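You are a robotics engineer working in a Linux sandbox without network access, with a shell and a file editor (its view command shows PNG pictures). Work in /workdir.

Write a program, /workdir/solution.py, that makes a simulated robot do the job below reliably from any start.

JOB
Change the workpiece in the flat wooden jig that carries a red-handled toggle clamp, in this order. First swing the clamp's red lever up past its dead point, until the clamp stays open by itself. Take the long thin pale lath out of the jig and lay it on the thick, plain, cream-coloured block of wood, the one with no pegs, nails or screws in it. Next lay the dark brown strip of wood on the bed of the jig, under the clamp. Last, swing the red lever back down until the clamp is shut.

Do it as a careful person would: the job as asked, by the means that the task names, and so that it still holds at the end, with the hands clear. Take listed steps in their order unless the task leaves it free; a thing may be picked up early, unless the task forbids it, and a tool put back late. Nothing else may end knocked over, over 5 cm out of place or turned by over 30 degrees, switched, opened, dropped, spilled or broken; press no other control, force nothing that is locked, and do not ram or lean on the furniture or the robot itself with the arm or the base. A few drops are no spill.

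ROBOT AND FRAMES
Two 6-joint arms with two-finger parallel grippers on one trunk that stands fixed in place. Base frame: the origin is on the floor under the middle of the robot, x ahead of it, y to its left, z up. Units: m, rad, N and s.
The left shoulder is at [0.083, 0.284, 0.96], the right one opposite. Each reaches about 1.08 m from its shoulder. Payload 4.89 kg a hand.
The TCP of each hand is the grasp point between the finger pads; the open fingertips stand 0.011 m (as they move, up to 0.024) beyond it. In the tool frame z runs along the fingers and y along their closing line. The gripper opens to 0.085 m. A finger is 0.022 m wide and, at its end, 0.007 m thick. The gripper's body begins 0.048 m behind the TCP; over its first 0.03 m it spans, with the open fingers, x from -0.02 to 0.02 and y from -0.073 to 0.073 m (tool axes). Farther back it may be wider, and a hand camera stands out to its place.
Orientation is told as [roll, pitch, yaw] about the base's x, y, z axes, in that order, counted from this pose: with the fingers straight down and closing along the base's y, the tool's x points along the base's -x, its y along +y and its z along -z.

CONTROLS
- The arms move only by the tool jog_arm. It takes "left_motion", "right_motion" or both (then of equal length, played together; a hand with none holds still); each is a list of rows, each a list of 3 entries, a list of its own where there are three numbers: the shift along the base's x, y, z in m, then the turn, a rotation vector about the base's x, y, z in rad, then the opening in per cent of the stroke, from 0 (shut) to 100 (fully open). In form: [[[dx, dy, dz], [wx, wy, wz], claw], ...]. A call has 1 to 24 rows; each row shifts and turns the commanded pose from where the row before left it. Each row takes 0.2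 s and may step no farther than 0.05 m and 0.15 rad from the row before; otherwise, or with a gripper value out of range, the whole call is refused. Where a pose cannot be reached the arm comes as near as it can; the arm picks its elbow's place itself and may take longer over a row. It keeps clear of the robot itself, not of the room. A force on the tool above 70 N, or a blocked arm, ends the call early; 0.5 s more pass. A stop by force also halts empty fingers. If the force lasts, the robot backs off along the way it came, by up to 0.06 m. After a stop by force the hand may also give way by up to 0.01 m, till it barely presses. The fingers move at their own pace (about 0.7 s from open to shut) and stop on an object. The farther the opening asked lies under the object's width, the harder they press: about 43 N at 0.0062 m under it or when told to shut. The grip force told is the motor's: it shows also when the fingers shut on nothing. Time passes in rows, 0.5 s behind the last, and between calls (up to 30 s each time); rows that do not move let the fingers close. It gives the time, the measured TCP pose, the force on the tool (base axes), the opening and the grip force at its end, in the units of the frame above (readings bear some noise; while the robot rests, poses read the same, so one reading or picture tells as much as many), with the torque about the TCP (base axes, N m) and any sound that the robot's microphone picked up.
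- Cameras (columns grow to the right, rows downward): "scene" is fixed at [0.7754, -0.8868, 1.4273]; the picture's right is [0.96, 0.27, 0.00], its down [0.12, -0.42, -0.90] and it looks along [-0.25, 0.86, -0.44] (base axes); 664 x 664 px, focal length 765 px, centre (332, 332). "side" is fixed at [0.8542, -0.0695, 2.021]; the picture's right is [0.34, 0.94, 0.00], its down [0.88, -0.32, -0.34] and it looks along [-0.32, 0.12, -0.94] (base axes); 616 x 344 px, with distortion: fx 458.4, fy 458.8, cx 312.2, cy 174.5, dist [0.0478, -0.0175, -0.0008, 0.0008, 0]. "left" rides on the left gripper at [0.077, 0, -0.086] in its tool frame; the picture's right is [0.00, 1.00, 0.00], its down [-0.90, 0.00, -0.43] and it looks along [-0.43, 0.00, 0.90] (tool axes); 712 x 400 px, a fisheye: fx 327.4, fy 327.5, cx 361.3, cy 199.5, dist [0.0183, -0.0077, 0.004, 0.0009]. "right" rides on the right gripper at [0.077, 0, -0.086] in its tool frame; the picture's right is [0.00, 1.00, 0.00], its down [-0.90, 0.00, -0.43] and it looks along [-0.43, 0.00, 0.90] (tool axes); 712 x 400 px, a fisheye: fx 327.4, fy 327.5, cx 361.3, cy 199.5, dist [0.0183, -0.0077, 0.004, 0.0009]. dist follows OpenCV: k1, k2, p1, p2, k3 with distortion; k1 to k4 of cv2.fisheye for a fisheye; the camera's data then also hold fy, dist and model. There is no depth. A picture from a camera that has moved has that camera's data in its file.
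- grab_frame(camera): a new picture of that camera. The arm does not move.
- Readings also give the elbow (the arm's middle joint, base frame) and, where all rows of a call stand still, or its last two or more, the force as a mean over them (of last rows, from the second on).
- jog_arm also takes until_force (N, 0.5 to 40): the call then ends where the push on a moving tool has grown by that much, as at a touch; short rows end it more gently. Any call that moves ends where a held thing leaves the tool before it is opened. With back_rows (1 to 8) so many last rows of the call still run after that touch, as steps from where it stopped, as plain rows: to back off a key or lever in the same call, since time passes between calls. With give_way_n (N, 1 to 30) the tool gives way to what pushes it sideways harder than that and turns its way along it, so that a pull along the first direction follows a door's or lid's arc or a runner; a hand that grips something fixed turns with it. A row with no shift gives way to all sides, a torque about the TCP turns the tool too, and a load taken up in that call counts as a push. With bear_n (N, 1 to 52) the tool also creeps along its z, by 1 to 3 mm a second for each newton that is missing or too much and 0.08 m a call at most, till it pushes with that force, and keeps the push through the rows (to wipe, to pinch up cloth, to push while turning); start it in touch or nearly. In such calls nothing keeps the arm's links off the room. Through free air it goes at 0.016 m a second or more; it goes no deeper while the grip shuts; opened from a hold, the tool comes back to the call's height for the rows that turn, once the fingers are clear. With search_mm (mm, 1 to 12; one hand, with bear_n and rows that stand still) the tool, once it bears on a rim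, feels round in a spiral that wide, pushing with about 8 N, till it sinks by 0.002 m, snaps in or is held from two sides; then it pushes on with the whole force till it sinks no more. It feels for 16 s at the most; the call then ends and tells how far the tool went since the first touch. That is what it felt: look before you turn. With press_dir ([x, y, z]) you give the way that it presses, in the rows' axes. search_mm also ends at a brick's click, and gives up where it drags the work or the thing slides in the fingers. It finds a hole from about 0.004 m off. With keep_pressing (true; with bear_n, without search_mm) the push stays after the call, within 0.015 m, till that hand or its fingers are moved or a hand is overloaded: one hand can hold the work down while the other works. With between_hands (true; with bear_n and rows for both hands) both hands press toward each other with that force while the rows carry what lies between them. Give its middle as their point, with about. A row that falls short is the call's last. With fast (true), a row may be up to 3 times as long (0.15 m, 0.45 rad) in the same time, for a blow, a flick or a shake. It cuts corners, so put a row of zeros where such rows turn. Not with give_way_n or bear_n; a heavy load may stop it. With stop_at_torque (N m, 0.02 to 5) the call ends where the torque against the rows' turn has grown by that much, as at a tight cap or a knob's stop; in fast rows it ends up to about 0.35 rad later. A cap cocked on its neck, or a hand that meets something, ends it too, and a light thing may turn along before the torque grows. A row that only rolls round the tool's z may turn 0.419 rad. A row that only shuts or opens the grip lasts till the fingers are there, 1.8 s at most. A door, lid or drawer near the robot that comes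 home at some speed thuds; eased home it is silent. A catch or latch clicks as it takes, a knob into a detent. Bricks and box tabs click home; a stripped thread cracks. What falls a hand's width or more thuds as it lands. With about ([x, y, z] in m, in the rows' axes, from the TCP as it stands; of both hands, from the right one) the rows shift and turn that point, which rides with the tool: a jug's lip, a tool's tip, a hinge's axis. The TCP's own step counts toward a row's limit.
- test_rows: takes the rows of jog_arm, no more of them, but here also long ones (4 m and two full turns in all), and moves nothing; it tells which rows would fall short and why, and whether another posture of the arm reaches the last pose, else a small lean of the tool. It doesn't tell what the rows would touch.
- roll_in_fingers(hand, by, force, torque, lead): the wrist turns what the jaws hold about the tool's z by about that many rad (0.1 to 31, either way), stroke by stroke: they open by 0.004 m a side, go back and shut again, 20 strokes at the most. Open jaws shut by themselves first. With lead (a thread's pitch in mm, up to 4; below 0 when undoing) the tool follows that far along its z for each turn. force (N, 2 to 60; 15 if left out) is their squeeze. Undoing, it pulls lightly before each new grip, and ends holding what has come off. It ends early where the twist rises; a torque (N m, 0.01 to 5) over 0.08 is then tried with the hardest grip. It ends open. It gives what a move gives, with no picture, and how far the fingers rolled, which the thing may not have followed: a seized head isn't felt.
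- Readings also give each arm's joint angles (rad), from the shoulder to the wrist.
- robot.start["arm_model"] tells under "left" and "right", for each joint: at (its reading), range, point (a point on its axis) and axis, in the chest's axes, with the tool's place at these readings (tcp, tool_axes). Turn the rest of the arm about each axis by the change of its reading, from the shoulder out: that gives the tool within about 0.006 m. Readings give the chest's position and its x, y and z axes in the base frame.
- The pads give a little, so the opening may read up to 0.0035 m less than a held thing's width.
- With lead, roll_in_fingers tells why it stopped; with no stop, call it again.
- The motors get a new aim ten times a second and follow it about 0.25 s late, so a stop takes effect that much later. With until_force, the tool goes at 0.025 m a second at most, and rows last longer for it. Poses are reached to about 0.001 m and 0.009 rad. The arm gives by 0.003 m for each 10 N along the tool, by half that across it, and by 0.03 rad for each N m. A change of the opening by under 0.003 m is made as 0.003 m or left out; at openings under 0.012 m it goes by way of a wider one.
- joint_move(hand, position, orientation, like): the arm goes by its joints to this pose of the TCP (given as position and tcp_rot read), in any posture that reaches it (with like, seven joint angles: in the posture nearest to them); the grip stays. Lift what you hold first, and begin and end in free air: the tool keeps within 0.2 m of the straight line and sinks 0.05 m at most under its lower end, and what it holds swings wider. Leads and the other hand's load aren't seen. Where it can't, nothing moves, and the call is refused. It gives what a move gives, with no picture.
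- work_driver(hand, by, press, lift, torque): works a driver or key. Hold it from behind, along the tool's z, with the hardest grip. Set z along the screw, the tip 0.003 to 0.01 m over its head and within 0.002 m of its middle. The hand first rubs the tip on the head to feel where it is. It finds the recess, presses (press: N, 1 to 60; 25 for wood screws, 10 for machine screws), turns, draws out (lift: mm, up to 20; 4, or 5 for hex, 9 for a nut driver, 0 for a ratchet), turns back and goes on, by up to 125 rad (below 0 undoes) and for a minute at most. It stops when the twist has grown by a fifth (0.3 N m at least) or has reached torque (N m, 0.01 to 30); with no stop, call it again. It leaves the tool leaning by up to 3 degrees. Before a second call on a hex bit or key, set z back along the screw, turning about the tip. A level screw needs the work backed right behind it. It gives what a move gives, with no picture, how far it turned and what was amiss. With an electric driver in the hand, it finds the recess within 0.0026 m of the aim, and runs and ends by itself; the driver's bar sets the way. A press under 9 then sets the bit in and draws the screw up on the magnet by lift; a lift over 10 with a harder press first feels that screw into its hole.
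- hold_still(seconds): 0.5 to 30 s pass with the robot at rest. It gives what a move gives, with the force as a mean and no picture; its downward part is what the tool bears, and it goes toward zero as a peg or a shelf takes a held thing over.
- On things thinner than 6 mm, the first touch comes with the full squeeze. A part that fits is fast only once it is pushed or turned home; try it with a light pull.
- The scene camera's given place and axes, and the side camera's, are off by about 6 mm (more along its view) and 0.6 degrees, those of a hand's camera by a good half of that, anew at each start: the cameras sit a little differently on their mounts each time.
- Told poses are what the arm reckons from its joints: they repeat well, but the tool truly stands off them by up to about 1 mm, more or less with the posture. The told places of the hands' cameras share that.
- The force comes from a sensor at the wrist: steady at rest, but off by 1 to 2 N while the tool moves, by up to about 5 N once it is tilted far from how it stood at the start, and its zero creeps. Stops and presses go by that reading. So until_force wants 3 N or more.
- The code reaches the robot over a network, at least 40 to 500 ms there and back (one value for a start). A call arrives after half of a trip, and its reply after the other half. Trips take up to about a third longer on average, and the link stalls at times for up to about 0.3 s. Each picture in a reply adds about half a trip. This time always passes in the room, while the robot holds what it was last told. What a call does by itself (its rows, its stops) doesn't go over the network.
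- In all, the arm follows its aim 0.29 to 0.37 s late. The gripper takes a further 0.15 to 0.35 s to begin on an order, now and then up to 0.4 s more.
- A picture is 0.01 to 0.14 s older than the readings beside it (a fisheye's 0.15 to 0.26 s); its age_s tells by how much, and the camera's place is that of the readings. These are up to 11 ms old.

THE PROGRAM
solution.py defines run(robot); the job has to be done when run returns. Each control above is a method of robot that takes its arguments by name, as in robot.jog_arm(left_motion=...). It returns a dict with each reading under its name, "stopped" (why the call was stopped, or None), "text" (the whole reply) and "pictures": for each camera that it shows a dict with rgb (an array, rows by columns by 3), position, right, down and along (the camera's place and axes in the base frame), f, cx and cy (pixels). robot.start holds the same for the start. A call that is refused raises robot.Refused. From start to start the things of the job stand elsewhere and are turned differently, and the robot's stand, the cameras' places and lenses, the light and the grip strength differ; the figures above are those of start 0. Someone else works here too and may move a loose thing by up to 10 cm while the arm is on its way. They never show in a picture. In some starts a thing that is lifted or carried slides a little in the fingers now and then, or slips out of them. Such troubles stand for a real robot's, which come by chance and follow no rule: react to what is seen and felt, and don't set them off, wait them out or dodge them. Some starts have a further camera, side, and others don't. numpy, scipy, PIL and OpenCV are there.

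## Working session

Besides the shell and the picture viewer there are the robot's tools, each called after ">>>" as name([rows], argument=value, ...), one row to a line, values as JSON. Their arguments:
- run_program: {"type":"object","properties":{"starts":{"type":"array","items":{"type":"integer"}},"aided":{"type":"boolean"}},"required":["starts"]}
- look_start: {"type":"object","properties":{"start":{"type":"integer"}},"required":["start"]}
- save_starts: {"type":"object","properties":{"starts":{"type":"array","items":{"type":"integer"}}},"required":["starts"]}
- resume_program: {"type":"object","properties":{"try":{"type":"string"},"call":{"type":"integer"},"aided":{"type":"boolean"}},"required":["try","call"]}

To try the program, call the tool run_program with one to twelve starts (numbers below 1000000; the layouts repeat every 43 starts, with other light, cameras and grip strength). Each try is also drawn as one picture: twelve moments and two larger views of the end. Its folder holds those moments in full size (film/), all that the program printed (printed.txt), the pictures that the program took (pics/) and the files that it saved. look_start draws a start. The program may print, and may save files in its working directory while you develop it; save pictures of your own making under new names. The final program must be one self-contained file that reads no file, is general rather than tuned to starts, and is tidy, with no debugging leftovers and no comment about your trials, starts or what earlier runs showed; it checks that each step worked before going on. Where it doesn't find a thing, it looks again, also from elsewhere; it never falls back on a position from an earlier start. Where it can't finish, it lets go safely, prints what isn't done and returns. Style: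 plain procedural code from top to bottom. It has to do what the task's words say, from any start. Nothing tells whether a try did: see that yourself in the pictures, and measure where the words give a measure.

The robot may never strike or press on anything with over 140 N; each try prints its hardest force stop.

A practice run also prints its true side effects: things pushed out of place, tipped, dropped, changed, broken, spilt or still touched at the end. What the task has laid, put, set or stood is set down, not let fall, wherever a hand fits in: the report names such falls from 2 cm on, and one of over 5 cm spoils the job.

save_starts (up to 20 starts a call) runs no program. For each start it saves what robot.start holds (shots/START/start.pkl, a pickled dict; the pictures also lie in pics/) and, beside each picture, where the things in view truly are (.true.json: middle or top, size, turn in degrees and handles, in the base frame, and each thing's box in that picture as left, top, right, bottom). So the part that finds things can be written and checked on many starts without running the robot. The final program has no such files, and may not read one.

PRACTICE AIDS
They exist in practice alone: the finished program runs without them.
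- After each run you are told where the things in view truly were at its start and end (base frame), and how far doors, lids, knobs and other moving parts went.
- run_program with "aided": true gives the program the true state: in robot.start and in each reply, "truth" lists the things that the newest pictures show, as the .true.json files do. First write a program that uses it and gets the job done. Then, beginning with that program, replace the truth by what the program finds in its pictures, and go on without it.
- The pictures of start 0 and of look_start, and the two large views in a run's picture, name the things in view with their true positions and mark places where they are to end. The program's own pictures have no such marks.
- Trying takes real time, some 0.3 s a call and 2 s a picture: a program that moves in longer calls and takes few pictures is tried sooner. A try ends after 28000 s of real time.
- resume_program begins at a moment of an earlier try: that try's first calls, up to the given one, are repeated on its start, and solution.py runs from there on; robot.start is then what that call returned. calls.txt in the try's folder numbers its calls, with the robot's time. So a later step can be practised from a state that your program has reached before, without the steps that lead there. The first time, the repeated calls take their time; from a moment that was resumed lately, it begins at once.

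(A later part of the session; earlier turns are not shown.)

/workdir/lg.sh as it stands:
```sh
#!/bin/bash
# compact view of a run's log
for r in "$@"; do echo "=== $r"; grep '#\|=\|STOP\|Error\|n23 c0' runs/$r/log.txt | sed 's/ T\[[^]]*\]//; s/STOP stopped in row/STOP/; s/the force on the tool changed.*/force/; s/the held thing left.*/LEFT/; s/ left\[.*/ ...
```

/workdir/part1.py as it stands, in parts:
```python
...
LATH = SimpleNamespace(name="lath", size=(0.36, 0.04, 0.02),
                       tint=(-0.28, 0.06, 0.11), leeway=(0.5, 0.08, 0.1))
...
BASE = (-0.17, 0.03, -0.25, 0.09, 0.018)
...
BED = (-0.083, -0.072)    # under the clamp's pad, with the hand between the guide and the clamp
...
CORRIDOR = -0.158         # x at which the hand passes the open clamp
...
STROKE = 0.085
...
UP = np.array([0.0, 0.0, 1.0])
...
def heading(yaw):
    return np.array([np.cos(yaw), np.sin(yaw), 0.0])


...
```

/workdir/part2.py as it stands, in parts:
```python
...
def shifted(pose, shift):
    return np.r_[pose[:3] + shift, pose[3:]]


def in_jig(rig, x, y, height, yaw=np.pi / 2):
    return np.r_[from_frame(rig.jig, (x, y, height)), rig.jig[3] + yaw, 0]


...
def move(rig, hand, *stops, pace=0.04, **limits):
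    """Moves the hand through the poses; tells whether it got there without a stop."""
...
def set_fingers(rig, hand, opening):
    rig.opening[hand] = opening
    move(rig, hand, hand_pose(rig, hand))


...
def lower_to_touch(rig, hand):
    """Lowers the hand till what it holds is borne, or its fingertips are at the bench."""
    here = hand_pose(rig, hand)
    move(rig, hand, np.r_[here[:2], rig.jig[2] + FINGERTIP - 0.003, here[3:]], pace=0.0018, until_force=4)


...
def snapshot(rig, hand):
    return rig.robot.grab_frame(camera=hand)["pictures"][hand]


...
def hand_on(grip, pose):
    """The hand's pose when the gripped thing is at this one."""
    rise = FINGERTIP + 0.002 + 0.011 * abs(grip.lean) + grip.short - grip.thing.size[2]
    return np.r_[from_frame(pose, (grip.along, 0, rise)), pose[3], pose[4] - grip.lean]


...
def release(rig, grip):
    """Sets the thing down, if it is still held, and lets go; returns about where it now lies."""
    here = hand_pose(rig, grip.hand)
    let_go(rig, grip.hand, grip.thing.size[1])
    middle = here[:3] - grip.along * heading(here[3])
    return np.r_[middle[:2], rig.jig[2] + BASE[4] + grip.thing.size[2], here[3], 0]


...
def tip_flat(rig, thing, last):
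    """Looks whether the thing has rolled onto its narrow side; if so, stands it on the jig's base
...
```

```bash
cd /workdir && cat part2.py
```

```text
# ---------------------------------------------------------------- moving the hands
# A hand's pose is x, y, z, yaw, pitch of its TCP. Its frame has z back along the fingers and
# the camera on the -x side, so a pitch below zero points the fingers away from the camera.

def tool_axes(pose):
    return turn(z=pose[3]) @ turn(y=pose[4]) @ DOWN


def hand_pose(rig, hand):
    _, pitch, yaw = rig.now[hand + "_tcp_rot"]
    return np.array([*rig.now[hand + "_position"], yaw, pitch])


def shifted(pose, shift):
    return np.r_[pose[:3] + shift, pose[3:]]


def in_jig(rig, x, y, height, yaw=np.pi / 2):
    return np.r_[from_frame(rig.jig, (x, y, height)), rig.jig[3] + yaw, 0]


def rows_through(rig, hand, stops, pace):
    """Rows that lead the hand through these poses, with at most `pace` metres in each."""
    here = hand_pose(rig, hand)
    axes = Rotation.from_euler("xyz", rig.now[hand + "_tcp_rot"]).as_matrix() @ DOWN
    claw = 100 * rig.opening[hand] / STROKE
    rows = []
    for stop in stops:
        way = stop - here
        count = max(np.linalg.norm(way[:3]) / pace, np.linalg.norm(way[3:]) / (3 * pace), 1)
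        for pose in np.linspace(here, stop, int(np.ceil(count)) + 1)[1:]:
            swing = Rotation.from_matrix(tool_axes(pose) @ axes.T).as_rotvec()
            rows.append([(pose - here)[:3].tolist(), swing.tolist(), claw])
            here, axes = pose, tool_axes(pose)
    return rows


def move(rig, hand, *stops, pace=0.04, **limits):
    """Moves the hand through the poses; tells whether it got there without a stop."""
    rows = rows_through(rig, hand, stops, pace)
    for first in range(0, len(rows), 24):
        rig.now = rig.robot.jog_arm(**{hand + "_motion": rows[first:first + 24]}, **limits)
        if rig.now["stopped"]:
            return False
    return True


def in_reach(rig, hand, *stops):
    reply = rig.robot.test_rows(**{hand + "_motion": rows_through(rig, hand, stops, 0.5)})
    return "fall short" not in reply["text"]


def set_fingers(rig, hand, opening):
    rig.opening[hand] = opening
    move(rig, hand, hand_pose(rig, hand))


def holds(rig, hand, thing):
    return rig.opening[hand] == 0 and abs(rig.now[hand + "_opening"] - thing.size[1]) < 0.005


def clear_of_jig(rig, pose):
    """The pose moved up and toward the robot, into the space where the hands travel freely."""
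    x, y, z = into_frame(rig.jig, pose[:3])
    return np.r_[from_frame(rig.jig, (min(x, -0.14), y, max(z, 0.18))), pose[3:]]


def park(rig, hand):
    if np.linalg.norm(hand_pose(rig, hand)[:3] - PARK[hand][:3]) > 0.03:
        move(rig, hand, PARK[hand])


def travel(rig, hand, pose):
    """Takes the empty hand to rest at a pose in free space, with the other hand out of its way."""
    park(rig, OTHER[hand])
    move(rig, hand, pose, pose, pose)


def lower_to_touch(rig, hand):
    """Lowers the hand till what it holds is borne, or its fingertips are at the bench."""
    here = hand_pose(rig, hand)
    move(rig, hand, np.r_[here[:2], rig.jig[2] + FINGERTIP - 0.003, here[3:]], pace=0.0018, until_force=4)


def let_go(rig, hand, width):
    """Sets down what the hand holds, opens it round that width, and leaves the work."""
    if rig.opening[hand] == 0 and rig.now[hand + "_opening"] > max(width - 0.006, 0.01):
        lower_to_touch(rig, hand)
    set_fingers(rig, hand, width + 0.014)
    above = shifted(hand_pose(rig, hand), 0.035 * UP)
    move(rig, hand, above, pace=0.012)
    move(rig, hand, clear_of_jig(rig, above), pace=0.03)


# ---------------------------------------------------------------- looking

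def snapshot(rig, hand):
    return rig.robot.grab_frame(camera=hand)["pictures"][hand]


def view_now(rig, hand):
    opening = rig.now[hand + "_opening"]
    return make_view(snapshot(rig, hand), rig.mount[hand], opening, rig.opening[hand] == 0)


def without_jig(rig, view):
    """The view without what the guide hides, and the clamp when it is shut."""
    view = without_part(view, rig.jig, GUIDE, 0.012)
    return without_part(view, rig.jig, SHUT_CLAMP, 0.058) if rig.lever < LEVER_OPEN / 4 else view


def viewpoint(target, yaw, pitch, distance):
    """The hand pose whose camera has the target at that distance, well clear of the fingers."""
    offset = distance * np.array([-0.22, 0, 0.975]) - CAMERA_AT @ DOWN
    return np.r_[from_frame(np.r_[target, yaw, pitch], offset), yaw, pitch]


def survey(rig, hand, shift):
    """Pictures the bench from five sides, and calibrates the hand's camera on all its surveys.

    Returns the new views and the bench's height, or None."""
    rig.opening[hand] = STROKE
    pictures = []
    for pose in SURVEY[hand]:
        travel(rig, hand, shifted(np.array(pose), shift))
        pictures.append(snapshot(rig, hand))
    rig.surveyed[hand] += pictures
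    result = calibrate(rig.surveyed[hand])
    if not result:
        return None
    rig.mount[hand], bench = result
    return [make_view(picture, rig.mount[hand]) for picture in pictures], bench


def nearer_hand(place):
    return "left" if place[1] > -0.05 else "right"


def look_at(rig, hand, target, spread=0.07, distance=0.27):
    """Two fresh views of a place on the bench."""
    rig.opening[hand] = STROKE
    views = []
    for side, pitch in ((1, -0.2), (-1, 0.1)):
        aim = target + side * spread * heading(rig.jig[3] + np.pi / 2)
        aim[1] = np.clip(aim[1], *LOOKING_SPAN[hand])
        travel(rig, hand, clear_of_jig(rig, viewpoint(aim, rig.jig[3], pitch, distance)))
        views.append(view_now(rig, hand))
    return views


def find_everything(rig):
    """Finds the jig, and where about the loose things lie; looks again from elsewhere if need be."""
    for shift in ((0, 0, 0), (-0.04, -0.08, 0.02), (0.02, 0.06, 0.04)):
        surveys = [survey(rig, hand, shift) for hand in HANDS]
        if not all(surveys):
            continue
        (left, right), heights = zip(*surveys)
        bench = np.mean(heights)
        rig.jig, fit = find_jig(left, *BENCH_AREA, bench)
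        note("rough jig", rig.jig, fit)
        if fit < CLEAR:
            continue
        close = look_at(rig, "left", from_frame(rig.jig, (*BED, BASE[4])))
        rig.jig, fit = find_jig(left + close, rig.jig, (0.2, 0.2), bench)
        note("jig", rig.jig, fit, *heights, rig.mount)
        rig.lath = in_jig(rig, *BED, BASE[4] + LATH.size[2])
        rig.block, block_fit = best_fit(candidates(left + right, BLOCK, *BENCH_AREA, [bench]))
        rig.strip, strip_fit = best_fit(candidates(left + close, STRIP, *BENCH_AREA, [bench]))
        note("found", rig.block, block_fit, rig.strip, strip_fit)
        if block_fit > FAINT and strip_fit > CLEAR:
            return
    raise Unfinished("the jig, the block or the strip is not to be seen")


def over_block(rig, place, margin=0.0):
    return np.all(np.abs(into_frame(rig.block, place)[:2]) < np.divide(BLOCK.size[:2], 2) + margin)


def sunk_in_base(rig, thing, pose):
    x, y, z = into_frame(rig.jig, pose[:3])
    return BASE[0] < x < BASE[1] and BASE[2] < y < BASE[3] and z - thing.size[2] < BASE[4] - 0.005


def best_around(rig, views, thing, last, half):
    """The best fit of the thing near its last pose, on whatever it may lie there, level or not."""
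    floors = [rig.jig[2]]
    if thing is BLOCK:
        views = [blanked(view, rig.lath, LATH.size) for view in views]
    else:
        floors.append(rig.jig[2] + BASE[4])
        if over_block(rig, last[:3], half):
            floors.append(rig.block[2])
    fits = [fit_thing(views, thing, last)] + candidates(views, thing, last, (half, half), floors)
    fits = [fit for fit in fits if not sunk_in_base(rig, thing, fit[0])]
    if thing is not BLOCK:
        for pose, _ in sorted(fits, key=lambda fit: fit[1])[-3:]:
            pose, score = fit_thing(views, thing, pose, tilted=True)
            if not sunk_in_base(rig, thing, pose):
                fits.append((pose, score - 0.05))
    return best_fit(fits + [(last, 0.0)])


def locate(rig, thing, last):
    """Finds the thing anew, starting where it was last.

    The hands take turns to look, till one sees it clearly or, after the widest look, both agree."""
    hand = nearer_hand(last)
    for look, (half, spread, distance) in enumerate(LOOKS):
        views = [without_jig(rig, view) for view in look_at(rig, hand, last[:3], spread, distance)]
        pose, score = best_around(rig, views, thing, last, half)
        note("locate", thing.name, pose, score)
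        agreed = look >= 2 and score > FAINT and np.linalg.norm(pose[:3] - last[:3]) < 0.008
        if score > CLEAR or agreed:
            return pose
        hand, last = OTHER[hand], pose
    raise Unfinished(f"the {thing.name} is not to be seen")


def still_there(rig, hand, thing, pose):
    """A last look by the working hand. A pose that it doubted, but that was found again, is trusted."""
    doubted = rig.doubted.get(thing.name)
    if doubted is not None and np.linalg.norm(doubted[:3] - pose[:3]) < 0.005:
        return True
    shows = outline_shows(without_jig(rig, view_now(rig, hand)), thing, pose)
    note("moved?", thing.name, shows)
    if shows < UNMOVED:
        rig.doubted[thing.name] = pose
    return shows >= UNMOVED


# ---------------------------------------------------------------- the lever

def measure_lever(rig):
    rig.opening["left"] = STROKE
    middle = from_frame(rig.jig, (-0.08, 0, 0.16))
    for yaw in (-1.2, -0.8, 0.6):
        travel(rig, "left", viewpoint(middle, rig.jig[3] + yaw, -0.5, 0.33))
        angle = lever_angle(view_now(rig, "left"), rig.jig)
        note("lever", angle and np.degrees(angle))
        if angle is not None:
            return angle
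    raise Unfinished("the red handle is not to be seen")


def backed_off(pose, distance):
    return np.r_[from_frame(pose, (0, 0, distance)), pose[3:]]


def swing_lever(rig, start, end):
    """Takes the handle between the pads and leads it along its arc; it turns between their tips."""
    pitch = -0.7
    tips = turn(y=start) @ (-0.15, 0, 0.015) - turn(y=pitch) @ (0, 0, 0.015)
    places = [from_frame(rig.jig, PIVOT + turn(y=swung) @ tips) for swung in np.linspace(0, end - start, 24)]
    grasp, *arc = (backed_off(np.r_[place, rig.jig[3], pitch], 0.02) for place in places)
    rig.opening["left"] = 0.048
    travel(rig, "left", backed_off(grasp, 0.15))
    move(rig, "left", backed_off(grasp, 0.045))
    if move(rig, "left", grasp, pace=0.005, until_force=10):
        set_fingers(rig, "left", 0)
    if holds(rig, "left", HANDLE):
        move(rig, "left", *arc)
    set_fingers(rig, "left", 0.048)
    move(rig, "left", backed_off(hand_pose(rig, "left"), 0.15), pace=0.025)


def set_lever(rig, goal, leeway):
    """Swings the lever till it is seen to stay at the goal with the hand off it."""
    way = np.sign(goal - LEVER_OPEN / 2)
    for attempt in range(5):
        swing_lever(rig, rig.lever, goal + way * np.radians(2.3 + 1.2 * attempt))
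        rig.lever = np.clip(measure_lever(rig), 0, LEVER_OPEN)
        if abs(rig.lever - goal) < leeway:
            return
    raise Unfinished(f"the lever stays at {np.degrees(rig.lever):.0f} degrees")


# ---------------------------------------------------------------- taking and carrying
# A grip tells the hand, the thing, how far from its middle it is held (along), how far the
# hand leans along it (lean), and by how much the fingers stop short of its floor (short).

def outline_in_jig(rig, thing, pose):
    """The x and y, in the jig's frame, of points along the thing's two long sides."""
    length, width, _ = thing.size
    points = [(x, y, 0) for x in np.linspace(-length / 2, length / 2, 25) for y in (-width / 2, width / 2)]
    return into_frame(rig.jig, from_frame(pose, points))[:, :2].T


def facing(rig, pose, yaw):
    """The same pose, told from the end that brings its yaw in the jig's frame nearest to this one."""
    yaw = rig.jig[3] + yaw + off_line(pose[3], rig.jig[3] + yaw)
    return np.r_[pose[:3], yaw, pose[4] * np.sign(np.cos(yaw - pose[3]))]


def hand_on(grip, pose):
    """The hand's pose when the gripped thing is at this one."""
    rise = FINGERTIP + 0.002 + 0.011 * abs(grip.lean) + grip.short - grip.thing.size[2]
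    return np.r_[from_frame(pose, (grip.along, 0, rise)), pose[3], pose[4] - grip.lean]


def place_to_grip(rig, pose, lean):
    """How far from its middle to hold a thing: in the jig, between the guide and the open lever;
    elsewhere in the middle, unless the fingers found no room there."""
    x, y, _ = into_frame(rig.jig, pose[:3])
    if x > CORRIDOR and BASE[2] < y < 0.06:
        return np.clip(np.clip(y, -0.105, -0.068 + 0.12 * min(lean, 0)) - y, -0.09, 0.09)
    return (0, 0, -0.07, 0.07)[rig.blocked % 4]


def choose_grip(rig, thing, pose, goal, hands):
    """A grip by the first hand, and with the least lean, that reaches the thing and its goal."""
    for lean, hand in itertools.product((0, 0.12, 0.2, 0.3), hands):
        lean *= 1 if hand == "right" else -1
        grip = SimpleNamespace(hand=hand, thing=thing, along=place_to_grip(rig, pose, lean),
                               lean=lean, short=0.0)
        park(rig, OTHER[hand])
        if in_reach(rig, hand, *(shifted(hand_on(grip, p), (0.008, 0, 0.035)) for p in (pose, goal))):
            note("grip", hand, grip.lean, grip.along)
            return grip
    raise Unfinished(f"the {thing.name} is out of reach")


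def take(rig, grip, pose):
    """Lowers the open fingers round the thing as far as they go and shuts them; tells if they have it."""
    hand, thing, down = grip.hand, grip.thing, hand_on(grip, pose)
    above = shifted(down, 0.04 * UP)
    entry = clear_of_jig(rig, above)
    rig.opening[hand] = thing.size[1] + 0.014
    travel(rig, hand, entry)
    move(rig, hand, 0.8 * above + 0.2 * entry, above, above, above, pace=0.025)
    if not still_there(rig, hand, thing, pose):
        return False
    if not move(rig, hand, down, pace=0.003, until_force=5):
        move(rig, hand, shifted(hand_pose(rig, hand), 0.0015 * UP))
        grip.short = max(hand_pose(rig, hand)[2] - down[2], 0)
        note("short", grip.short)
    if grip.short < thing.size[2] - 0.004:
        set_fingers(rig, hand, 0)
    rig.blocked = 0 if holds(rig, hand, thing) else rig.blocked + 1
    return holds(rig, hand, thing)


def carry(rig, grip, way, pace=0.015, **limits):
    """Leads the held thing through these poses; tells whether it got there in the hand."""
    arrived = move(rig, grip.hand, *(hand_on(grip, pose) for pose in way), pace=pace, **limits)
    return arrived and holds(rig, grip.hand, grip.thing)


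def release(rig, grip):
    """Sets the thing down, if it is still held, and lets go; returns about where it now lies."""
    here = hand_pose(rig, grip.hand)
    let_go(rig, grip.hand, grip.thing.size[1])
    middle = here[:3] - grip.along * heading(here[3])
    return np.r_[middle[:2], rig.jig[2] + BASE[4] + grip.thing.size[2], here[3], 0]


def way_out(rig, thing, pose, height):
    """Poses that take the thing out from under the guide, if it is there, and up to that height."""
    x, y = outline_in_jig(rig, thing, pose)
    way = [pose]
    if np.any((x > GUIDE[0] - 0.012) & (y < GUIDE[3] + 0.01) & (y > GUIDE[2] - 0.01)):
        pull = x[y > GUIDE[2] - 0.01].max() - GUIDE[0] + 0.014
        way += [shifted(pose, 0.004 * UP), shifted(pose, 0.004 * UP - pull * heading(rig.jig[3]))]
    top = max(rig.jig[2] + height + thing.size[2], pose[2] + 0.006)
    return way[1:] + [np.r_[way[-1][:2], top, pose[3], 0]]


def tip_flat(rig, thing, last):
    """Looks whether the thing has rolled onto its narrow side; if so, stands it on the jig's base
    and tips it over with a finger. Returns about where it now lies."""
    length, width, height = thing.size
    upright = SimpleNamespace(**dict(vars(thing), size=(length, height, width)))
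    views = [without_jig(rig, view) for view in look_at(rig, nearer_hand(last), last[:3])]
    _, flat_score = best_around(rig, views, thing, last, 0.08)
    pose, score = best_around(rig, views, upright, last, 0.08)
    note("on edge?", thing.name, pose, score, flat_score)
    if score < max(flat_score, CLEAR) + 0.04:
        return last
    pose = facing(rig, pose, np.pi / 2)
    stand = in_jig(rig, CORRIDOR, BED[1], BASE[4] + width)
    way = way_out(rig, upright, pose, OVER_BLOCK)
    way += [in_jig(rig, CORRIDOR, y, OVER_BLOCK + width) for y in (into_frame(rig.jig, pose[:3])[1], BED[1])]
    grip = choose_grip(rig, upright, pose, stand, HANDS)
    if take(rig, grip, pose) and carry(rig, grip, way):
        lower_to_touch(rig, grip.hand)
        set_fingers(rig, grip.hand, height + 0.014)
        grip.short = width - 0.012
        pushed = shifted(stand, 0.036 * heading(rig.jig[3]) + 0.005 * UP)
        move(rig, grip.hand, hand_on(grip, stand), hand_on(grip, pushed), pace=0.004, until_force=15)
    return release(rig, grip)


def end_grip(rig, grip):
    """Releases the thing, and lays it flat again if it was lost on the way and has rolled."""
    lost = not holds(rig, grip.hand, grip.thing)
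    pose = release(rig, grip)
    return tip_flat(rig, grip.thing, pose) if lost else pose


# ---------------------------------------------------------------- the lath

def lath_on_block(rig):
    """Looks for the lath; tells whether it lies flat along the middle of the block."""
    rig.lath = locate(rig, LATH, rig.lath)
    x, y, z = into_frame(rig.block, rig.lath[:3])
    return (abs(x) < 0.035 and abs(y) < 0.014 and abs(z - LATH.size[2]) < 0.007
            and abs(off_line(rig.lath[3], rig.block[3])) < 0.12)


def shift_lath(rig):
    """One go at carrying the lath onto the block; if that has moved, it goes back on the jig's base."""
    lath = facing(rig, rig.lath, 0.9)
    goal = shifted(facing(rig, rig.block, 0.9), LATH.size[2] * UP)
    grip = choose_grip(rig, LATH, lath, goal, ("right", "left"))
    near_end = min(into_frame(rig.jig, goal[:3])[1] + BLOCK.size[0] / 2, BED[1])
    beside = in_jig(rig, CORRIDOR, near_end, OVER_BLOCK + LATH.size[2])
    back = in_jig(rig, FRONT, BED[1], OVER_BLOCK + LATH.size[2])
    if (take(rig, grip, lath) and carry(rig, grip, way_out(rig, LATH, lath, OVER_BLOCK), 0.008)
            and carry(rig, grip, [beside] * 3)):
        there = still_there(rig, grip.hand, BLOCK, rig.block)
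        carry(rig, grip, [shifted(goal, (OVER_BLOCK - BLOCK.size[2]) * UP) if there else back])
    rig.lath = end_grip(rig, grip)


def lay_lath(rig):
    for _ in range(TRIES):
        if lath_on_block(rig):
            return
        if not (over_block(rig, rig.lath[:3]) and rig.lath[2] > rig.block[2] + 0.013):
            rig.block = locate(rig, BLOCK, rig.block)
        shift_lath(rig)
    raise Unfinished("the lath does not come to lie on the block")


# ---------------------------------------------------------------- the strip

def strip_under_clamp(rig):
    """Looks for the strip; tells whether it lies flat along the bed, under the clamp's pad."""
    rig.strip = locate(rig, STRIP, rig.strip)
    x, y, z = into_frame(rig.jig, rig.strip[:3])
    return (abs(x - BED[0]) < 0.008 and abs(y - BED[1]) < 0.025
            and abs(z - BASE[4] - STRIP.size[2]) < 0.007
            and abs(off_line(rig.strip[3], rig.jig[3] + np.pi / 2)) < 0.1)


def way_over_bench(rig, strip, beside_jig, lane_y):
    """Poses that take the strip to the lane just above the bench, round the jig's corner if need be."""
    x, y, _ = into_frame(rig.jig, strip[:3])
    height = STRIP.size[2] + 0.005
    if beside_jig:
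        way = [in_jig(rig, x, LANE_END + 0.035, height, 0), in_jig(rig, LANE, LANE_END, height, 0),
               in_jig(rig, LANE, LANE_END, height)]
    else:
        way = [in_jig(rig, min(x, LANE), y, height, min(strip[3] - rig.jig[3], np.pi / 2)),
               in_jig(rig, min(x, LANE), min(y, LANE_END), height)]
    return [shifted(strip, 0.005 * UP), *way, in_jig(rig, LANE, lane_y, height)]


def slide_onto_bed(rig, grip):
    """Feels for the base with the held strip, and leads it under the clamp just above that."""
    lying = BASE[4] + STRIP.size[2]
    grip.along = 0.0
    lower_to_touch(rig, grip.hand)
    grip.short += hand_pose(rig, grip.hand)[2] - hand_on(grip, in_jig(rig, FRONT, BED[1], lying))[2]
    note("short", grip.short)
    if holds(rig, grip.hand, STRIP):
        way = [in_jig(rig, x, BED[1], lying + 0.004) for x in (FRONT, BED[0])]
        carry(rig, grip, way, 0.005, until_force=15)


def shift_strip(rig):
    """One go at bringing the strip onto the bed, by way of the lane before the jig.

    With a shallow or lopsided grip it is left in the lane, to be taken anew."""
    x, y, z = into_frame(rig.jig, rig.strip[:3])
    on_bench = z < STRIP.size[2] + 0.005
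    beside_jig = on_bench and y > BASE[3] and outline_in_jig(rig, STRIP, rig.strip)[0].max() > FRONT
    strip = facing(rig, rig.strip, 0 if beside_jig else np.pi / 2)
    lath_end = outline_in_jig(rig, LATH, rig.lath)[1].max()
    lane_y = np.clip(lath_end + STRIP.size[0] / 2 + 0.015, BED[1], LANE_END)
    lifted = BASE[4] + 0.012
    onto_base = [in_jig(rig, *place, lifted + STRIP.size[2]) for place in
                 ((LANE, lane_y), (CORRIDOR, lane_y), (CORRIDOR, min(lane_y, -0.04)), (FRONT, BED[1]))]
    if on_bench:
        to_lane = way_over_bench(rig, strip, beside_jig, lane_y)
    else:
        to_lane = way_out(rig, STRIP, strip, lifted) + (onto_base[2::-1] if x > CORRIDOR else onto_base[:1])

    grip = choose_grip(rig, STRIP, strip, in_jig(rig, *BED, BASE[4] + STRIP.size[2]), ("left", "right"))
    if take(rig, grip, strip) and carry(rig, grip, to_lane):
        well_held = grip.short < 0.011 and abs(grip.along) < 0.015
        if well_held and carry(rig, grip, onto_base, 0.01):
            slide_onto_bed(rig, grip)
    rig.strip = end_grip(rig, grip)


def lay_strip(rig):
    for _ in range(TRIES):
        if strip_under_clamp(rig):
            return
        shift_strip(rig)
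    raise Unfinished("the strip does not come to lie under the clamp")


# ---------------------------------------------------------------- the job

def change_workpiece(rig):
    """Does the four steps in their order; tells whether both pieces are in place after the last."""
    rig.to_do = "opening the clamp, laying the lath and the strip, and shutting the clamp"
    set_lever(rig, LEVER_OPEN, np.radians(6))
    rig.to_do = "laying the lath and the strip, and shutting the clamp"
    lay_lath(rig)
    rig.to_do = "laying the strip and shutting the clamp"
    lay_strip(rig)
    rig.to_do = "shutting the clamp"
    set_lever(rig, 0.0, np.radians(1.5))
    rig.to_do = "making sure of the lath and the strip"
    return strip_under_clamp(rig) and lath_on_block(rig)


def run(robot):
    rig = SimpleNamespace(robot=robot, now=robot.start, opening={"left": STROKE, "right": STROKE},
                          surveyed={"left": [], "right": []}, mount={}, doubted={}, blocked=0,
                          lever=0.0, to_do="the whole job")
    try:
        find_everything(rig)
        if not any(change_workpiece(rig) for _ in range(2)):
            raise Unfinished("one of them does not stay in its place")
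        print("Done: the lath lies on the block and the strip is clamped.")
    except (Unfinished, robot.Refused) as trouble:
        for hand in HANDS:
            if rig.opening[hand] == 0:
                let_go(rig, hand, rig.now[hand + "_opening"])
        print(f"Not done: {rig.to_do}; {trouble}.")
    for hand in HANDS:
        park(rig, hand)
```

```bash
cd /workdir && grep -n '^33[0-9] \|^34[0-9] ' runs/018_start60/log.txt | cut -c1-220; sed -n '/^116 /,/^128 /p' runs/018_start60/log.txt | cut -c1-200; ./lg.sh 018_start63 018_start43 | grep -v 'locate\|moved' | head -90; cat inject.py devtail.py
```

```text
412:330 783.8 r n15 c64  p[0.3798, -0.4502, 1.2198] r[0.005, 0.002, 0.0] F[-0.3, 0.6, 0.1] T[-0.12, -0.05, 0.0] o0.0545 g0  
413:331 787.5 l n14 c100  p[0.6159, 0.0958, 1.096] r[0.005, -0.197, 0.0] F[-0.1, 0.3, -0.1] T[-0.03, 0.03, -0.01] o0.0851 g0  
414:332 grab_frame {'camera': 'left'}
416:333 789.8 l n6 c100  p[0.6365, -0.044, 1.093] r[0.002, 0.096, 0.004] F[0.4, -0.3, 0.2] T[0.05, 0.09, 0.01] o0.0851 g0  
417:334 grab_frame {'camera': 'left'}
419:335 test left every row is in reach
421:336 799.1 l n16 c40  p[0.6328, 0.0269, 1.0614] r[-0.002, 0.005, 1.579] F[0.3, -1.1, 0.4] T[0.17, 0.06, 0.02] o0.0345 g0  
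422:337 801.3 l n7 c40  p[0.6327, 0.026, 0.9638] r[0.002, -0.005, 1.579] F[0.5, -0.8, 1.0] T[0.12, 0.09, 0.02] o0.0345 g0  
423:338 grab_frame {'camera': 'left'}
425:339 805.4 l n14 c40 {'until_force': 5} p[0.6331, 0.0258, 0.9246] r[-0.003, 0.0, 1.579] F[-0.3, -1.0, 1.2] T[0.14, -0.02, 0.02] o0.0345 g0  
426:340 807.1 l n1 c0  p[0.6331, 0.0258, 0.9247] r[-0.005, 0.0, 1.579] F[-0.3, -1.1, 1.1] T[0.12, -0.04, 0.02] o0.0200 g31  
427:341 808.9 l n5 c0  p[0.618, 0.0275, 0.9553] r[0.004, 0.0, 1.58] F[0.5, -0.5, -0.5] T[0.09, 0.1, 0.02] o0.0200 g31  
428:342 810.7 l n24 c0 {'until_force': 4} p[0.6181, 0.0273, 0.9516] r[0.004, 0.0, 1.58] F[0.0, -0.9, 0.7] T[-0.06, 0.04, 0.02] o0.0200 g31 STOP stopped in row 5 (left hand): the force on the tool changed by as much as wa
429:343 812.4 l n1 c40  p[0.6179, 0.0273, 0.9516] r[-0.003, 0.0, 1.571] F[0.7, -0.5, 0.6] T[0.08, 0.13, 0.02] o0.0345 g0  
430:344 815.5 l n11 c40 {'until_force': 15} p[0.655, 0.0275, 0.9571] r[-0.002, 0.0, 1.579] F[-0.3, -0.4, 0.8] T[0.04, -0.02, 0.03] o0.0345 g0  
431:345 816.5 l n1 c40  p[0.6551, 0.0275, 0.9573] r[-0.004, 0.0, 1.579] F[-0.3, -0.7, 0.7] T[0.1, -0.02, 0.02] o0.0345 g0  
432:346 818.0 l n3 c40  p[0.6547, 0.0276, 0.992] r[0.005, 0.002, 1.579] F[0.4, -0.6, 0.2] T[0.09, 0.11, 0.01] o0.0345 g0  
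433:347 819.4 l n3 c40  p[0.6361, 0.0277, 1.0604] r[-0.002, 0.0, 1.58] F[0.3, -0.7, -0.2] T[0.1, 0.08, 0.0] o0.0345 g0  
434:348 823.5 l n16 c100  p[0.6369, 0.0974, 1.1161] r[0.0, -0.199, 0.0] F[-0.1, -1.3, -0.2] T[0.18, 0.0, 0.03] o0.0851 g0  
435:349 grab_frame {'camera': 'left'}
116 279.3 l n16 c40  p[0.6336, 0.0273, 1.0606] r[0.003, 0.0, 1.569] F[-0.5, -0.3, 0.4] T[0.04, -0.06, 0.0] o0.0345 g0  
117 281.5 l n7 c40  p[0.634, 0.0262, 0.9636] r[-0.005, 0.0, 1.578] F[0.2, 0.2, 0.2] T[-0.03, 0.04, 0.01] o0.0345 g0  
118 grab_frame {'camera': 'left'}
  # moved? lath 0.740
119 285.5 l n14 c40 {'until_force': 5} p[0.6341, 0.0261, 0.9248] r[0.003, 0.0, 1.569] F[0.1, -0.3, 1.0] T[0.03, 0.03, 0.01] o0.0345 g0  
120 287.2 l n1 c0  p[0.6341, 0.0261, 0.9248] r[0.003, 0.0, 1.569] F[-0.3, -0.1, 1.0] T[0.02, 0.0, 0.03] o0.0200 g31  
121 289.3 l n6 c0  p[0.6182, 0.0272, 0.9551] r[-0.005, 0.0, 1.569] F[0.6, 0.3, -1.1] T[-0.03, 0.09, 0.0] o0.0200 g31  
122 294.3 l n24 c0 {'until_force': 4} p[0.6186, 0.0269, 0.9245] r[0.002, 0.0, 1.569] F[0.2, -0.6, 0.7] T[0.08, 0.02, 0.01] o0.0200 g31 STOP stopped in row 21 (left hand): the force on the tool changed
123 296.0 l n1 c40  p[0.6186, 0.0269, 0.9245] r[0.002, 0.0, 1.569] F[-0.4, -0.6, 0.4] T[0.09, -0.04, 0.0] o0.0345 g0  
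124 300.3 l n17 c40 {'until_force': 15} p[0.654, 0.0275, 0.9567] r[-0.004, 0.0, 1.576] F[0.3, 0.6, 1.0] T[-0.07, 0.07, -0.01] o0.0345 g0  
125 301.3 l n1 c40  p[0.6539, 0.0275, 0.9568] r[-0.004, 0.0, 1.576] F[0.1, 0.4, 1.4] T[-0.06, 0.07, -0.01] o0.0345 g0  
126 302.8 l n3 c40  p[0.6542, 0.0278, 0.9918] r[0.005, 0.002, 1.576] F[-0.8, -0.9, 0.3] T[0.12, -0.09, -0.02] o0.0345 g0  
127 304.2 l n3 c40  p[0.6365, 0.0279, 1.0607] r[-0.001, 0.0, 1.576] F[0.6, -0.2, -0.6] T[0.01, 0.11, -0.02] o0.0345 g0  
128 308.3 l n16 c100  p[0.6368, 0.0974, 1.1154] r[0.0, -0.199, 0.005] F[-0.1, -0.5, -0.7] T[0.08, -0.04, 0.0] o0.0851 g0  
=== 018_start63
  = lever ([0.714, 0.2, 0.97], -0.0)
  = pine lath ([0.74, 0.14, 0.908], -90.0, 0)
  = maple rail ([0.573, -0.22, 0.897], -89.0, 0)
  = walnut offcut ([0.591, 0.276, 0.891], 107.0, 0)
  # rough jig [0.8285 0.1989 0.8800 -0.0008] 0.609
  # jig [0.8283 0.1989 0.8800 -0.0008] 0.609 0.880 0.880
  # found [0.5734 -0.2206 0.9150 1.5919] 0.539 [0.5916 0.2746 0.9020 1.8677] 0.668
32 73.9 l n23 c0  p[0.7949, 0.1996, 1.1042] F[-15.3, 4.4, -16.2] o0.0221 g25  
  = lever ([0.822, 0.2, 1.071], 80.0)
  # lever 80.000
  # grip right 0 -0.008
  # DROP lath [0.6741 -0.0158 0.9567]
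53 121.3 r n17 c0  p[0.674, -0.0159, 0.9864] F[1.1, -0.1, -0.1] o0.0000 g19 STOP injected: LEFT
  = pine lath ([0.681, -0.009, 0.908], -86.0, 0)
  # on edge? lath [0.6679 0.0295 0.9550 1.6433] 0.238 0.465
  # grip right 0 0.090
  = pine lath ([0.67, -0.081, 0.941], -90.0, 0)
81 180.6 r n24 c0 u4 p[0.5711, -0.1315, 0.94] F[0.0, -0.7, 1.3] o0.0400 g24 STOP 11 : force
  = pine lath ([0.573, -0.221, 0.925], -89.0, 0)
  # grip left 0 0
  # DROP strip [0.6444 0.1267 0.9363]
101 224.8 l n12 c0  p[0.6442, 0.1266, 0.9666] F[0.0, -0.3, -0.7] o0.0000 g20 STOP injected: LEFT
  = walnut offcut ([0.633, 0.128, 0.891], 90.0, 0)
  # on edge? strip [0.6302 0.1279 0.9006 1.6092 0.0200] 0.404 0.633
  # grip left 0 0
117 253.4 l n14 c54 u5 p[0.6345, 0.1266, 0.9199] F[0.8, 0.1, 1.6] o0.0465 g1 STOP 12 : force
  # short 0.015
121 259.6 l n14 c0 u4 p[0.6183, 0.1276, 0.9207] F[0.1, -0.1, 1.1] o0.0316 g25 STOP 5 : force
  = walnut offcut ([0.618, 0.129, 0.891], 90.0, 0)
  # grip left 0 0
137 289.9 l n20 c0 u4 p[0.6858, 0.1274, 0.9244] F[-0.5, -0.4, 1.0] o0.0316 g24 STOP 9 : force
  # short 0.001
139 294.9 l n16 c0 u4 p[0.7448, 0.1264, 0.9244] F[-0.5, -0.6, 0.3] o0.0316 g25 STOP 5 : force
  = walnut offcut ([0.745, 0.127, 0.909], 90.0, 0)
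151 320.1 l n23 c0  p[0.6823, 0.1996, 0.9943] F[16.3, 2.8, 12.2] o0.0221 g25  
  = lever ([0.714, 0.2, 0.97], -0.0)
  # lever -1.500
=== 018_start43
  = lever ([0.764, 0.2, 0.97], -0.0)
  = pine lath ([0.79, 0.14, 0.908], -90.0, 0)
  = maple rail ([0.622, -0.277, 0.897], -94.0, 0)
  = walnut offcut ([0.727, 0.399, 0.891], 176.0, 0)
  # rough jig [0.8782 0.1987 0.8804 -0.0041] 0.541
  # jig [0.8778 0.1991 0.8804 -0.0022] 0.553 0.881 0.880
  # found [0.6230 -0.2764 0.9154 1.5000] 0.380 [0.7269 0.3955 0.9024 3.0877] 0.547
32 86.1 l n23 c0  p[0.8448, 0.1991, 1.1052] F[-15.0, -2.2, -19.8] o0.0221 g28  
  = lever ([0.872, 0.2, 1.071], 80.0)
  # lever 80.000
  # grip right 0.200 -0.008
  # DROP lath [0.7259 -0.0140 0.9582]
58 147.7 r n21 c0  p[0.7258, -0.0137, 0.9881] F[1.5, -0.6, -0.4] o0.0000 g23 STOP injected: LEFT
  = pine lath ([0.725, -0.005, 0.908], -94.0, 0)
  # on edge? lath [0.7156 0.0612 0.9384 1.6133] 0.229 0.427
  # grip right 0 0.090
  = pine lath ([0.719, -0.136, 0.939], -90.0, 0)
86 214.7 r n24 c0 u4 p[0.6316, -0.1864, 0.9416] F[0.7, 0.0, 1.1] o0.0400 g29 STOP 10 : force
  = pine lath ([0.625, -0.276, 0.925], -94.0, 0)
  # grip left 0 0
  = walnut offcut ([0.705, 0.323, 0.891], 175.0, 0)
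  # on edge? strip [0.6999 0.3273 0.9124 3.0653] 0.327 0.398
  # grip left 0 0
118 276.8 l n14 c54 u5 p[0.7065, 0.3237, 0.9134] F[0.3, -0.5, 1.1] o0.0463 g0 STOP 14 : force
  # short 0.008
  # DROP strip [0.6678 0.1270 0.9442]
124 301.1 l n12 c0  p[0.6677, 0.127, 0.9738] F[0.3, -0.9, -0.2] o0.0000 g22 STOP injected: LEFT
  = walnut offcut ([0.668, 0.127, 0.891], -87.0, 0)
  # on edge? strip [0.6627 0.1262 0.9007 1.6118 -0.0025] 0.317 0.503
  # grip left 0 0
144 346.9 l n20 c0 u4 p[0.7348, 0.1267, 0.9248] F[0.2, 0.3, 1.4] o0.0317 g30 STOP 10 : force
  # short 0.001
146 352.6 l n16 c0 u4 p[0.7946, 0.1274, 0.9243] F[0.1, 0.0, 0.5] o0.0317 g29 STOP 6 : force
  = walnut offcut ([0.795, 0.127, 0.909], -90.0, 0)
158 382.9 l n23 c0  p[0.732, 0.1992, 0.9952] F[17.3, -2.4, 10.2] o0.0221 g29  
  = lever ([0.764, 0.2, 0.97], -0.0)
  # lever -1.500


# ---- development: drop the carried piece at a random row, to practise the recovery
class _Dropper:
    def __init__(s, r):
        s._r = r; s.start = r.start; s.Refused = r.Refused; s.now = r.start
        rng = np.random.default_rng(int(abs(r.start['left_position'][0] + r.start['right_position'][2]) * 1e4))
        s.left = {'lath': [int(rng.integers(12, 42))], 'strip': [int(rng.integers(2, 9))]}
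    def __getattr__(s, name): return getattr(s._r, name)
    def jog_arm(s, **kw):
        h = 'left' if 'left_motion' in kw else 'right'; key = h + '_motion'; rows = kw[key]
        o = s.now[h + '_opening']; thing = 'lath' if 0.037 < o < 0.043 else 'strip' if 0.029 < o < 0.035 else None
        if thing and rows[0][2] == 0 and len(rows) > 1 and len(kw) == 1 and s.left[thing]:
            z = s.now[h + '_position'][2]
            for i, row in enumerate(rows):
                z += row[0][2]
                if thing == 'lath' or z > 0.93: s.left[thing][0] -= 1
                if s.left[thing][0] <= 0:
                    s.left[thing].pop(0)
                    r = s._r.jog_arm(**{key: rows[:i + 1]})
                    note('DROP', thing, np.array(r[h + '_position']))
                    s._r.jog_arm(**{key: [[[0, 0, 0], [0, 0, 0], 100 * (o + 0.012) / 0.085]]})
                    s._r.jog_arm(**{key: [[[0, 0, 0.015], [0, 0, 0], 100 * (o + 0.012) / 0.085]] * 2})
                    s.now = dict(s._r.jog_arm(**{key: [[[0, 0, 0], [0, 0, 0], 0]]}), stopped='injected: the held thing left the tool')
                    return s.now
        s.now = s._r.jog_arm(**kw)
        return s.now
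_run2 = run
def run(robot): _run2(_Dropper(robot))


# ---- development wrapper
import traceback, json
_LOG = []
_ST = {'n': 0, 'truth': {}}
def _fmt(a):
    if isinstance(a, np.ndarray): return '[' + ' '.join('%.4f' % v for v in a.ravel()) + ']'
    if isinstance(a, (float, np.floating)): return '%.3f' % a
    if isinstance(a, dict): return ' '.join(k + _fmt(v) for k, v in a.items())
    return str(a)
def note(*a):
    _LOG.append('  # ' + ' '.join(_fmt(x) for x in a))
class _Proxy:
    def __init__(s, r): s._r = r; s.start = r.start; s.Refused = r.Refused
    def __getattr__(s, name):
        def call(**kw):
            r = getattr(s._r, name)(**kw); _ST['n'] += 1
            h = 'left' if 'left_motion' in kw else 'right'
            if name == 'jog_arm':
                rows = kw[h + '_motion']
                extra = [l for l in r['text'].split('\n') if not l.startswith(('left_', 'right_', 'chest', 'clock', 'left joints', 'right joints'))]
                _LOG.append('%d %.1f %s n%d c%.0f %s p%s r%s F%s T%s o%.4f g%.0f %s %s' % (_ST['n'], r['clock'], h[0], len(rows), rows[-1][2], {k: v for k, v in kw.items() if 'motion' not in k} or '', r[h + '_position'], r[h + '_tcp_rot'], r[h + '_force'], r[h + '_ft_torque'], r[h + '_opening'], r[h + '_finger_force'], 'STOP ' + r['stopped'] if r['stopped'] else '', extra or ''))
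            elif name == 'test_rows': _LOG.append('%d test %s %s' % (_ST['n'], h, r['text'][:100]))
            else:
                _LOG.append('%d %s %s' % (_ST['n'], name, kw))
                for t in r.get('truth') or []:
                    if t['name'] in ('pine lath', 'maple rail', 'walnut offcut', 'toggle clamp lever'):
                        k = (t['centre'], t.get('yaw'), t.get('tilt'), t.get('now'))
                        if _ST['truth'].get(t['name']) != k: _ST['truth'][t['name']] = k; _LOG.append('  = %s %s' % (t['name'], k))
            return r
        return call
_run = run
def run(robot):
    try: _run(_Proxy(robot))
    except Exception: _LOG.append(traceback.format_exc()); print(traceback.format_exc()[-600:])
    finally: open('log.txt', 'w').write('\n'.join(_LOG) + '\n')
```

```bash
cd /workdir && ls runs | tr '\n' ' '; echo; grep -h "until_force.: 4}" runs/0{08,12,16,17,18}_*/log.txt | sed 's/.*p\[[^,]*, [^,]*, \([0-9.]*\)\].* o\(0.0[0-9][0-9]\).*STOP stopped in row \([0-9]*\).*/\2 \1 \3/' | cut -c1-60 | sort | awk '{printf "%s | ", $0} END {print ""}'
```

```text
003_start2 004_start0 004_start13 004_start23 004_start26 004_start3 004_start7 005_start2 006_start1 006_start10 006_start11 006_start4 006_start5 006_start6 006_start8 006_start9 007_start0 007_start12 007_start13 007_start14 007_start23 007_start5 008_start15 008_start16 008_start17 008_start18 008_start19 008_start20 008_start21 008_start22 008_start24 008_start25 012_start108 012_start27 012_start28 012_start29 012_start31 012_start48 012_start54 012_start56 012_start58 012_start88 012_start94 012_start96 016_start108 016_start133 016_start135 016_start145 016_start159 016_start177 016_start187 016_start30 016_start49 016_start71 016_start88 016_start99 017_start43 017_start44 017_start46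 017_start50 017_start52 017_start57 017_start60 017_start63 018_start43 018_start60 018_start63 
0.000 0.9418 11 | 0.020 0.923 21 | 0.020 0.9239 20 | 0.020 0.9244 20 | 0.020 0.9245 20 | 0.020 0.9245 21 | 0.020 0.9516 5 | 0.020 0.9575 21 | 0.031 0.9204 6 | 0.031 0.9206 6 | 0.031 0.9207 5 | 0.031 0.9208 5 | 0.031 0.9224 5 | 0.031 0.9225 11 | 0.031 0.9226 10 | 0.031 0.9226 10 | 0.031 0.9226 6 | 0.031 0.9227 5 | 0.031 0.9229 10 | 0.031 0.9229 10 | 0.031 0.9229 5 | 0.031 0.9229 5 | 0.031 0.923 10 | 0.031 0.923 10 | 0.031 0.923 5 | 0.031 0.923 5 | 0.031 0.9231 10 | 0.031 0.9233 5 | 0.031 0.9233 5 | 0.031 0.9233 6 | 0.031 0.9234 10 | 0.031 0.9235 6 | 0.031 0.9236 10 | 0.031 0.9236 10 | 0.031 0.9236 10 | 0.031 0.9236 6 | 0.031 0.9237 10 | 0.031 0.9238 10 | 0.031 0.9238 5 | 0.031 0.9238 5 | 0.031 0.9239 10 | 0.031 0.9239 10 | 0.031 0.9239 10 | 0.031 0.9239 11 | 0.031 0.9239 5 | 0.031 0.9239 5 | 0.031 0.9239 5 | 0.031 0.924 10 | 0.031 0.9241 5 | 0.031 0.9241 6 | 0.031 0.9241 6 | 0.031 0.9242 10 | 0.031 0.9243 6 | 0.031 0.9244 5 | 0.031 0.9244 9 | 0.031 0.9245 10 | 0.031 0.9245 5 | 0.031 0.9245 6 | 0.031 0.9246 10 | 0.031 0.9246 5 | 0.031 0.9248 10 | 0.031 0.9248 10 | 0.031 0.925 5 | 0.031 0.9251 9 | 0.031 0.9252 10 | 0.031 0.9252 6 | 0.031 0.9254 5 | 0.031 0.9254 9 | 0.031 0.9261 10 | 0.031 0.9262 6 | 0.031 0.9278 5 | 0.031 0.928 7 | 0.031 0.9285 10 | 0.031 0.9286 5 | 0.031 0.9287 5 | 0.031 0.9288 10 | 0.031 0.929 5 | 0.031 0.9292 7 | 0.031 0.9293 5 | 0.031 0.9295 10 | 0.031 0.9322 5 | 0.031 0.9324 10 | 0.031 0.9326 10 | 0.031 0.9326 5 | 0.031 0.9327 5 | 0.031 0.9328 10 | 0.031 0.9329 10 | 0.031 0.9329 6 | 0.031 0.9338 6 | 0.031 0.9341 10 | 0.031 0.9356 5 | 0.031 0.9357 7 | 0.032 0.9236 10 | 0.032 0.9236 6 | 0.039 0.9405 12 | 0.039 0.9407 12 | 0.039 0.9414 11 | 0.039 0.9414 12 |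 0.039 0.9415 11 | 0.039 0.9418 11 | 0.039 0.9472 12 | 0.040 0.9238 23 | 0.040 0.9279 19 | 0.040 0.9381 13 | 0.040 0.9392 12 | 0.040 0.9393 13 | 0.040 0.9397 12 | 0.040 0.9397 12 | 0.040 0.9399 12 | 0.040 0.94 11 | 0.040 0.94 12 | 0.040 0.94 12 | 0.040 0.9401 12 | 0.040 0.9402 12 | 0.040 0.9402 12 | 0.040 0.9403 12 | 0.040 0.9403 12 | 0.040 0.9406 12 | 0.040 0.9407 12 | 0.040 0.9408 12 | 0.040 0.9409 12 | 0.040 0.941 11 | 0.040 0.941 12 | 0.040 0.9411 11 | 0.040 0.9411 12 | 0.040 0.9412 12 | 0.040 0.9413 11 | 0.040 0.9413 12 | 0.040 0.9416 10 | 0.040 0.9416 12 | 0.040 0.9417 11 | 0.040 0.9419 11 | 0.040 0.942 11 | 0.040 0.9437 11 | 0.040 0.9464 8 | 0.040 0.9486 8 | 0.040 0.9506 7 | 0.040 0.9514 5 | 
```

```bash
cd /workdir && cp part2.py part2_v3.py && python3 - <<'E'
s=open('part2.py').read()
old='''        lower_to_touch(rig, grip.hand)
        set_fingers(rig, grip.hand, height + 0.014)
        grip.short = width - 0.012
        pushed = shifted(stand, 0.036 * heading(rig.jig[3]) + 0.005 * UP)
        move(rig, grip.hand, hand_on(grip, stand), hand_on(grip, pushed), pace=0.004, until_force=15)
    return release(rig, grip)
'''
new='''        tip_over(rig, grip, stand)
    return release(rig, grip)
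'''
assert old in s
s=s.replace(old,new)
old='''def tip_flat(rig, thing, last):
    """Looks whether the thing has rolled onto its narrow side; if so, stands it on the jig's base
    and tips it over with a finger. Returns about where it now lies."""
'''
new='''def tip_over(rig, grip, stand):
    """Stands the held thing down and pushes its top over, lifting as well so that it does not slide."""
    _, width, height = grip.thing.size
    lower_to_touch(rig, grip.hand)
    set_fingers(rig, grip.hand, width + 0.014)
    grip.short = height - 0.014
    way = [shifted(stand, ahead * heading(rig.jig[3]) + up * UP)
           for ahead, up in ((0, 0), (0.005, 0), (0.016, 0.011), (0.038, 0.011))]
    move(rig, grip.hand, *(hand_on(grip, pose) for pose in way), pace=0.003, until_force=15)


def lay_flat(rig, thing, last):
    """Looks whether the thing has rolled onto its narrow side; if so, takes it to the jig's base
    and tips it over there. Returns about where it now lies."""
'''
assert old in s
s=s.replace(old,new).replace('return tip_flat(rig','return lay_flat(rig')
open('part2.py','w').write(s)
E
cat > tiptest.py <<'E'


def run(robot):
    rig = SimpleNamespace(robot=robot, now=robot.start, opening={"left": 0, "right": STROKE}, jig=np.array([0.7763, 0.0996, 0.8805, 0.0016, 0]))
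    thing = LATH
    length, width, height = thing.size
    upright = SimpleNamespace(**dict(vars(thing), size=(length, height, width)))
    grip = SimpleNamespace(hand='left', thing=upright, along=0, lean=0, short=0.0)
    tip_over(rig, grip, in_jig(rig, CORRIDOR, BED[1], BASE[4] + width))
    release(rig, grip)
    snapshot(rig, 'left')
E
cat part1.py part2.py tiptest.py devtail.py > solution.py; head -3 runs/018_start60/calls.txt; sed -n '119,125p' runs/018_start60/calls.txt | cut -c1-150; for r in runs/017_*; do echo $r; grep 'walnut.*, 90)\|lath.*, 90)' $r/log.txt | head -2; done
```

```text
1 2.6 s jog_arm
2 4.2 s jog_arm
3 4.4 s grab_frame
119 279.3 s jog_arm
120 281.5 s jog_arm
121 281.7 s grab_frame
122 285.5 s jog_arm
123 287.2 s jog_arm
124 289.3 s jog_arm
125 294.3 s jog_arm
runs/017_start43
runs/017_start44
runs/017_start46
runs/017_start50
runs/017_start52
runs/017_start57
runs/017_start60
runs/017_start63
```

>>> resume_program(try="018_start60", call=124, aided=true)

```text
start 60: the program ran to its end; ended at 307 s after 8 calls; force stops 0; side effects: none; picture: runs/019_start60/film.png
truly, at the start (base frame, m): toggle clamp lever middle [0.664, 0.1, 0.97], turned to -0.0 degrees (shut 0.0, open 80.0); pine lath middle [0.69, 0.04, 0.908], turned -90.0 degrees; maple rail middle [0.523, -0.32, 0.897], turned -89.0 degrees; walnut offcut middle [0.535, 0.147, 0.891], turned -99.0 degrees; dowelling jig bed top [0.693, 0.02, 0.898], turned -90.0 degrees; right joint dowel middle [0.636, 0.42, 0.943], slid to 0.0 (shut 0.0, open 0.019); toggle clamp pad middle [0.698, 0.1, 0.931], slid to -0.0 (shut 0.0, open 0.005); toggle clamp arm middle [0.737, 0.1, 0.956], turned to -0.0 degrees (shut 0.0, open 49.0); pegged oak joint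 middle [0.638, 0.47, 0.907], turned -93.0 degrees; left joint dowel middle [0.641, 0.52, 0.943], slid to 0.0 (shut 0.0, open 0.019)
truly, at the end (base frame, m): toggle clamp lever middle [0.772, 0.1, 1.071], turned to 80.0 degrees (shut 0.0, open 80.0); pine lath middle [0.645, 0.028, 0.918], turned -87.0 degrees; maple rail middle [0.523, -0.32, 0.897], turned -89.0 degrees; walnut offcut middle [0.535, 0.147, 0.891], turned -99.0 degrees; dowelling jig bed top [0.693, 0.02, 0.898], turned -90.0 degrees; toggle clamp pad middle [0.707, 0.1, 1.001], slid to -0.0 (shut 0.0, open 0.005); toggle clamp arm middle [0.751, 0.1, 0.988], turned to 49.5 degrees (shut 0.0, open 49.0); joinery bench middle drawer middle [0.684, 0.12, 0.739], slid to 0.0 (shut 0.0, open 0.315); bench brush middle [0.998, 0.099, 0.919], turned -86.0 degrees; right joint dowel middle [0.636, 0.42, 0.943], slid to 0.0 (shut 0.0, open 0.019); branding iron cord middle [0.806, -0.337, 0.885]
truly, parts that move: toggle clamp lever turns from 0 (shut) to 80 (open) degrees: -0 at the start, -0 to 80 on the way, 80 at the end; right joint dowel slides from 0 (shut) to 19 (open) mm: 0 at the start, 0 to 0 on the way, 0 at the end; toggle clamp pad slides from 0 (shut) to 5 (open) mm: -0 at the start, -0 to -0 on the way, -0 at the end; toggle clamp arm turns from 0 (shut) to 49 (open) degrees: -0 at the start, -0 to 49.5 on the way, 49.5 at the end; left joint dowel slides from 0 (shut) to 19 (open) mm: 0 at the start, 0 to 0 on the way, 0 at the end; joinery bench middle drawer slides from 0 (shut) to 315 (open) mm: 0 at the start, 0 to 0 on the way, 0 at the end; branding iron switch turns from 0 (shut) to 50 (open) degrees: -0 at the start, -0 to -0 on the way, -0 at the end; joinery bench right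 drawer slides from 0 (shut) to 315 (open) mm: 0 at the start, 0 to 0 on the way, 0 at the end
```

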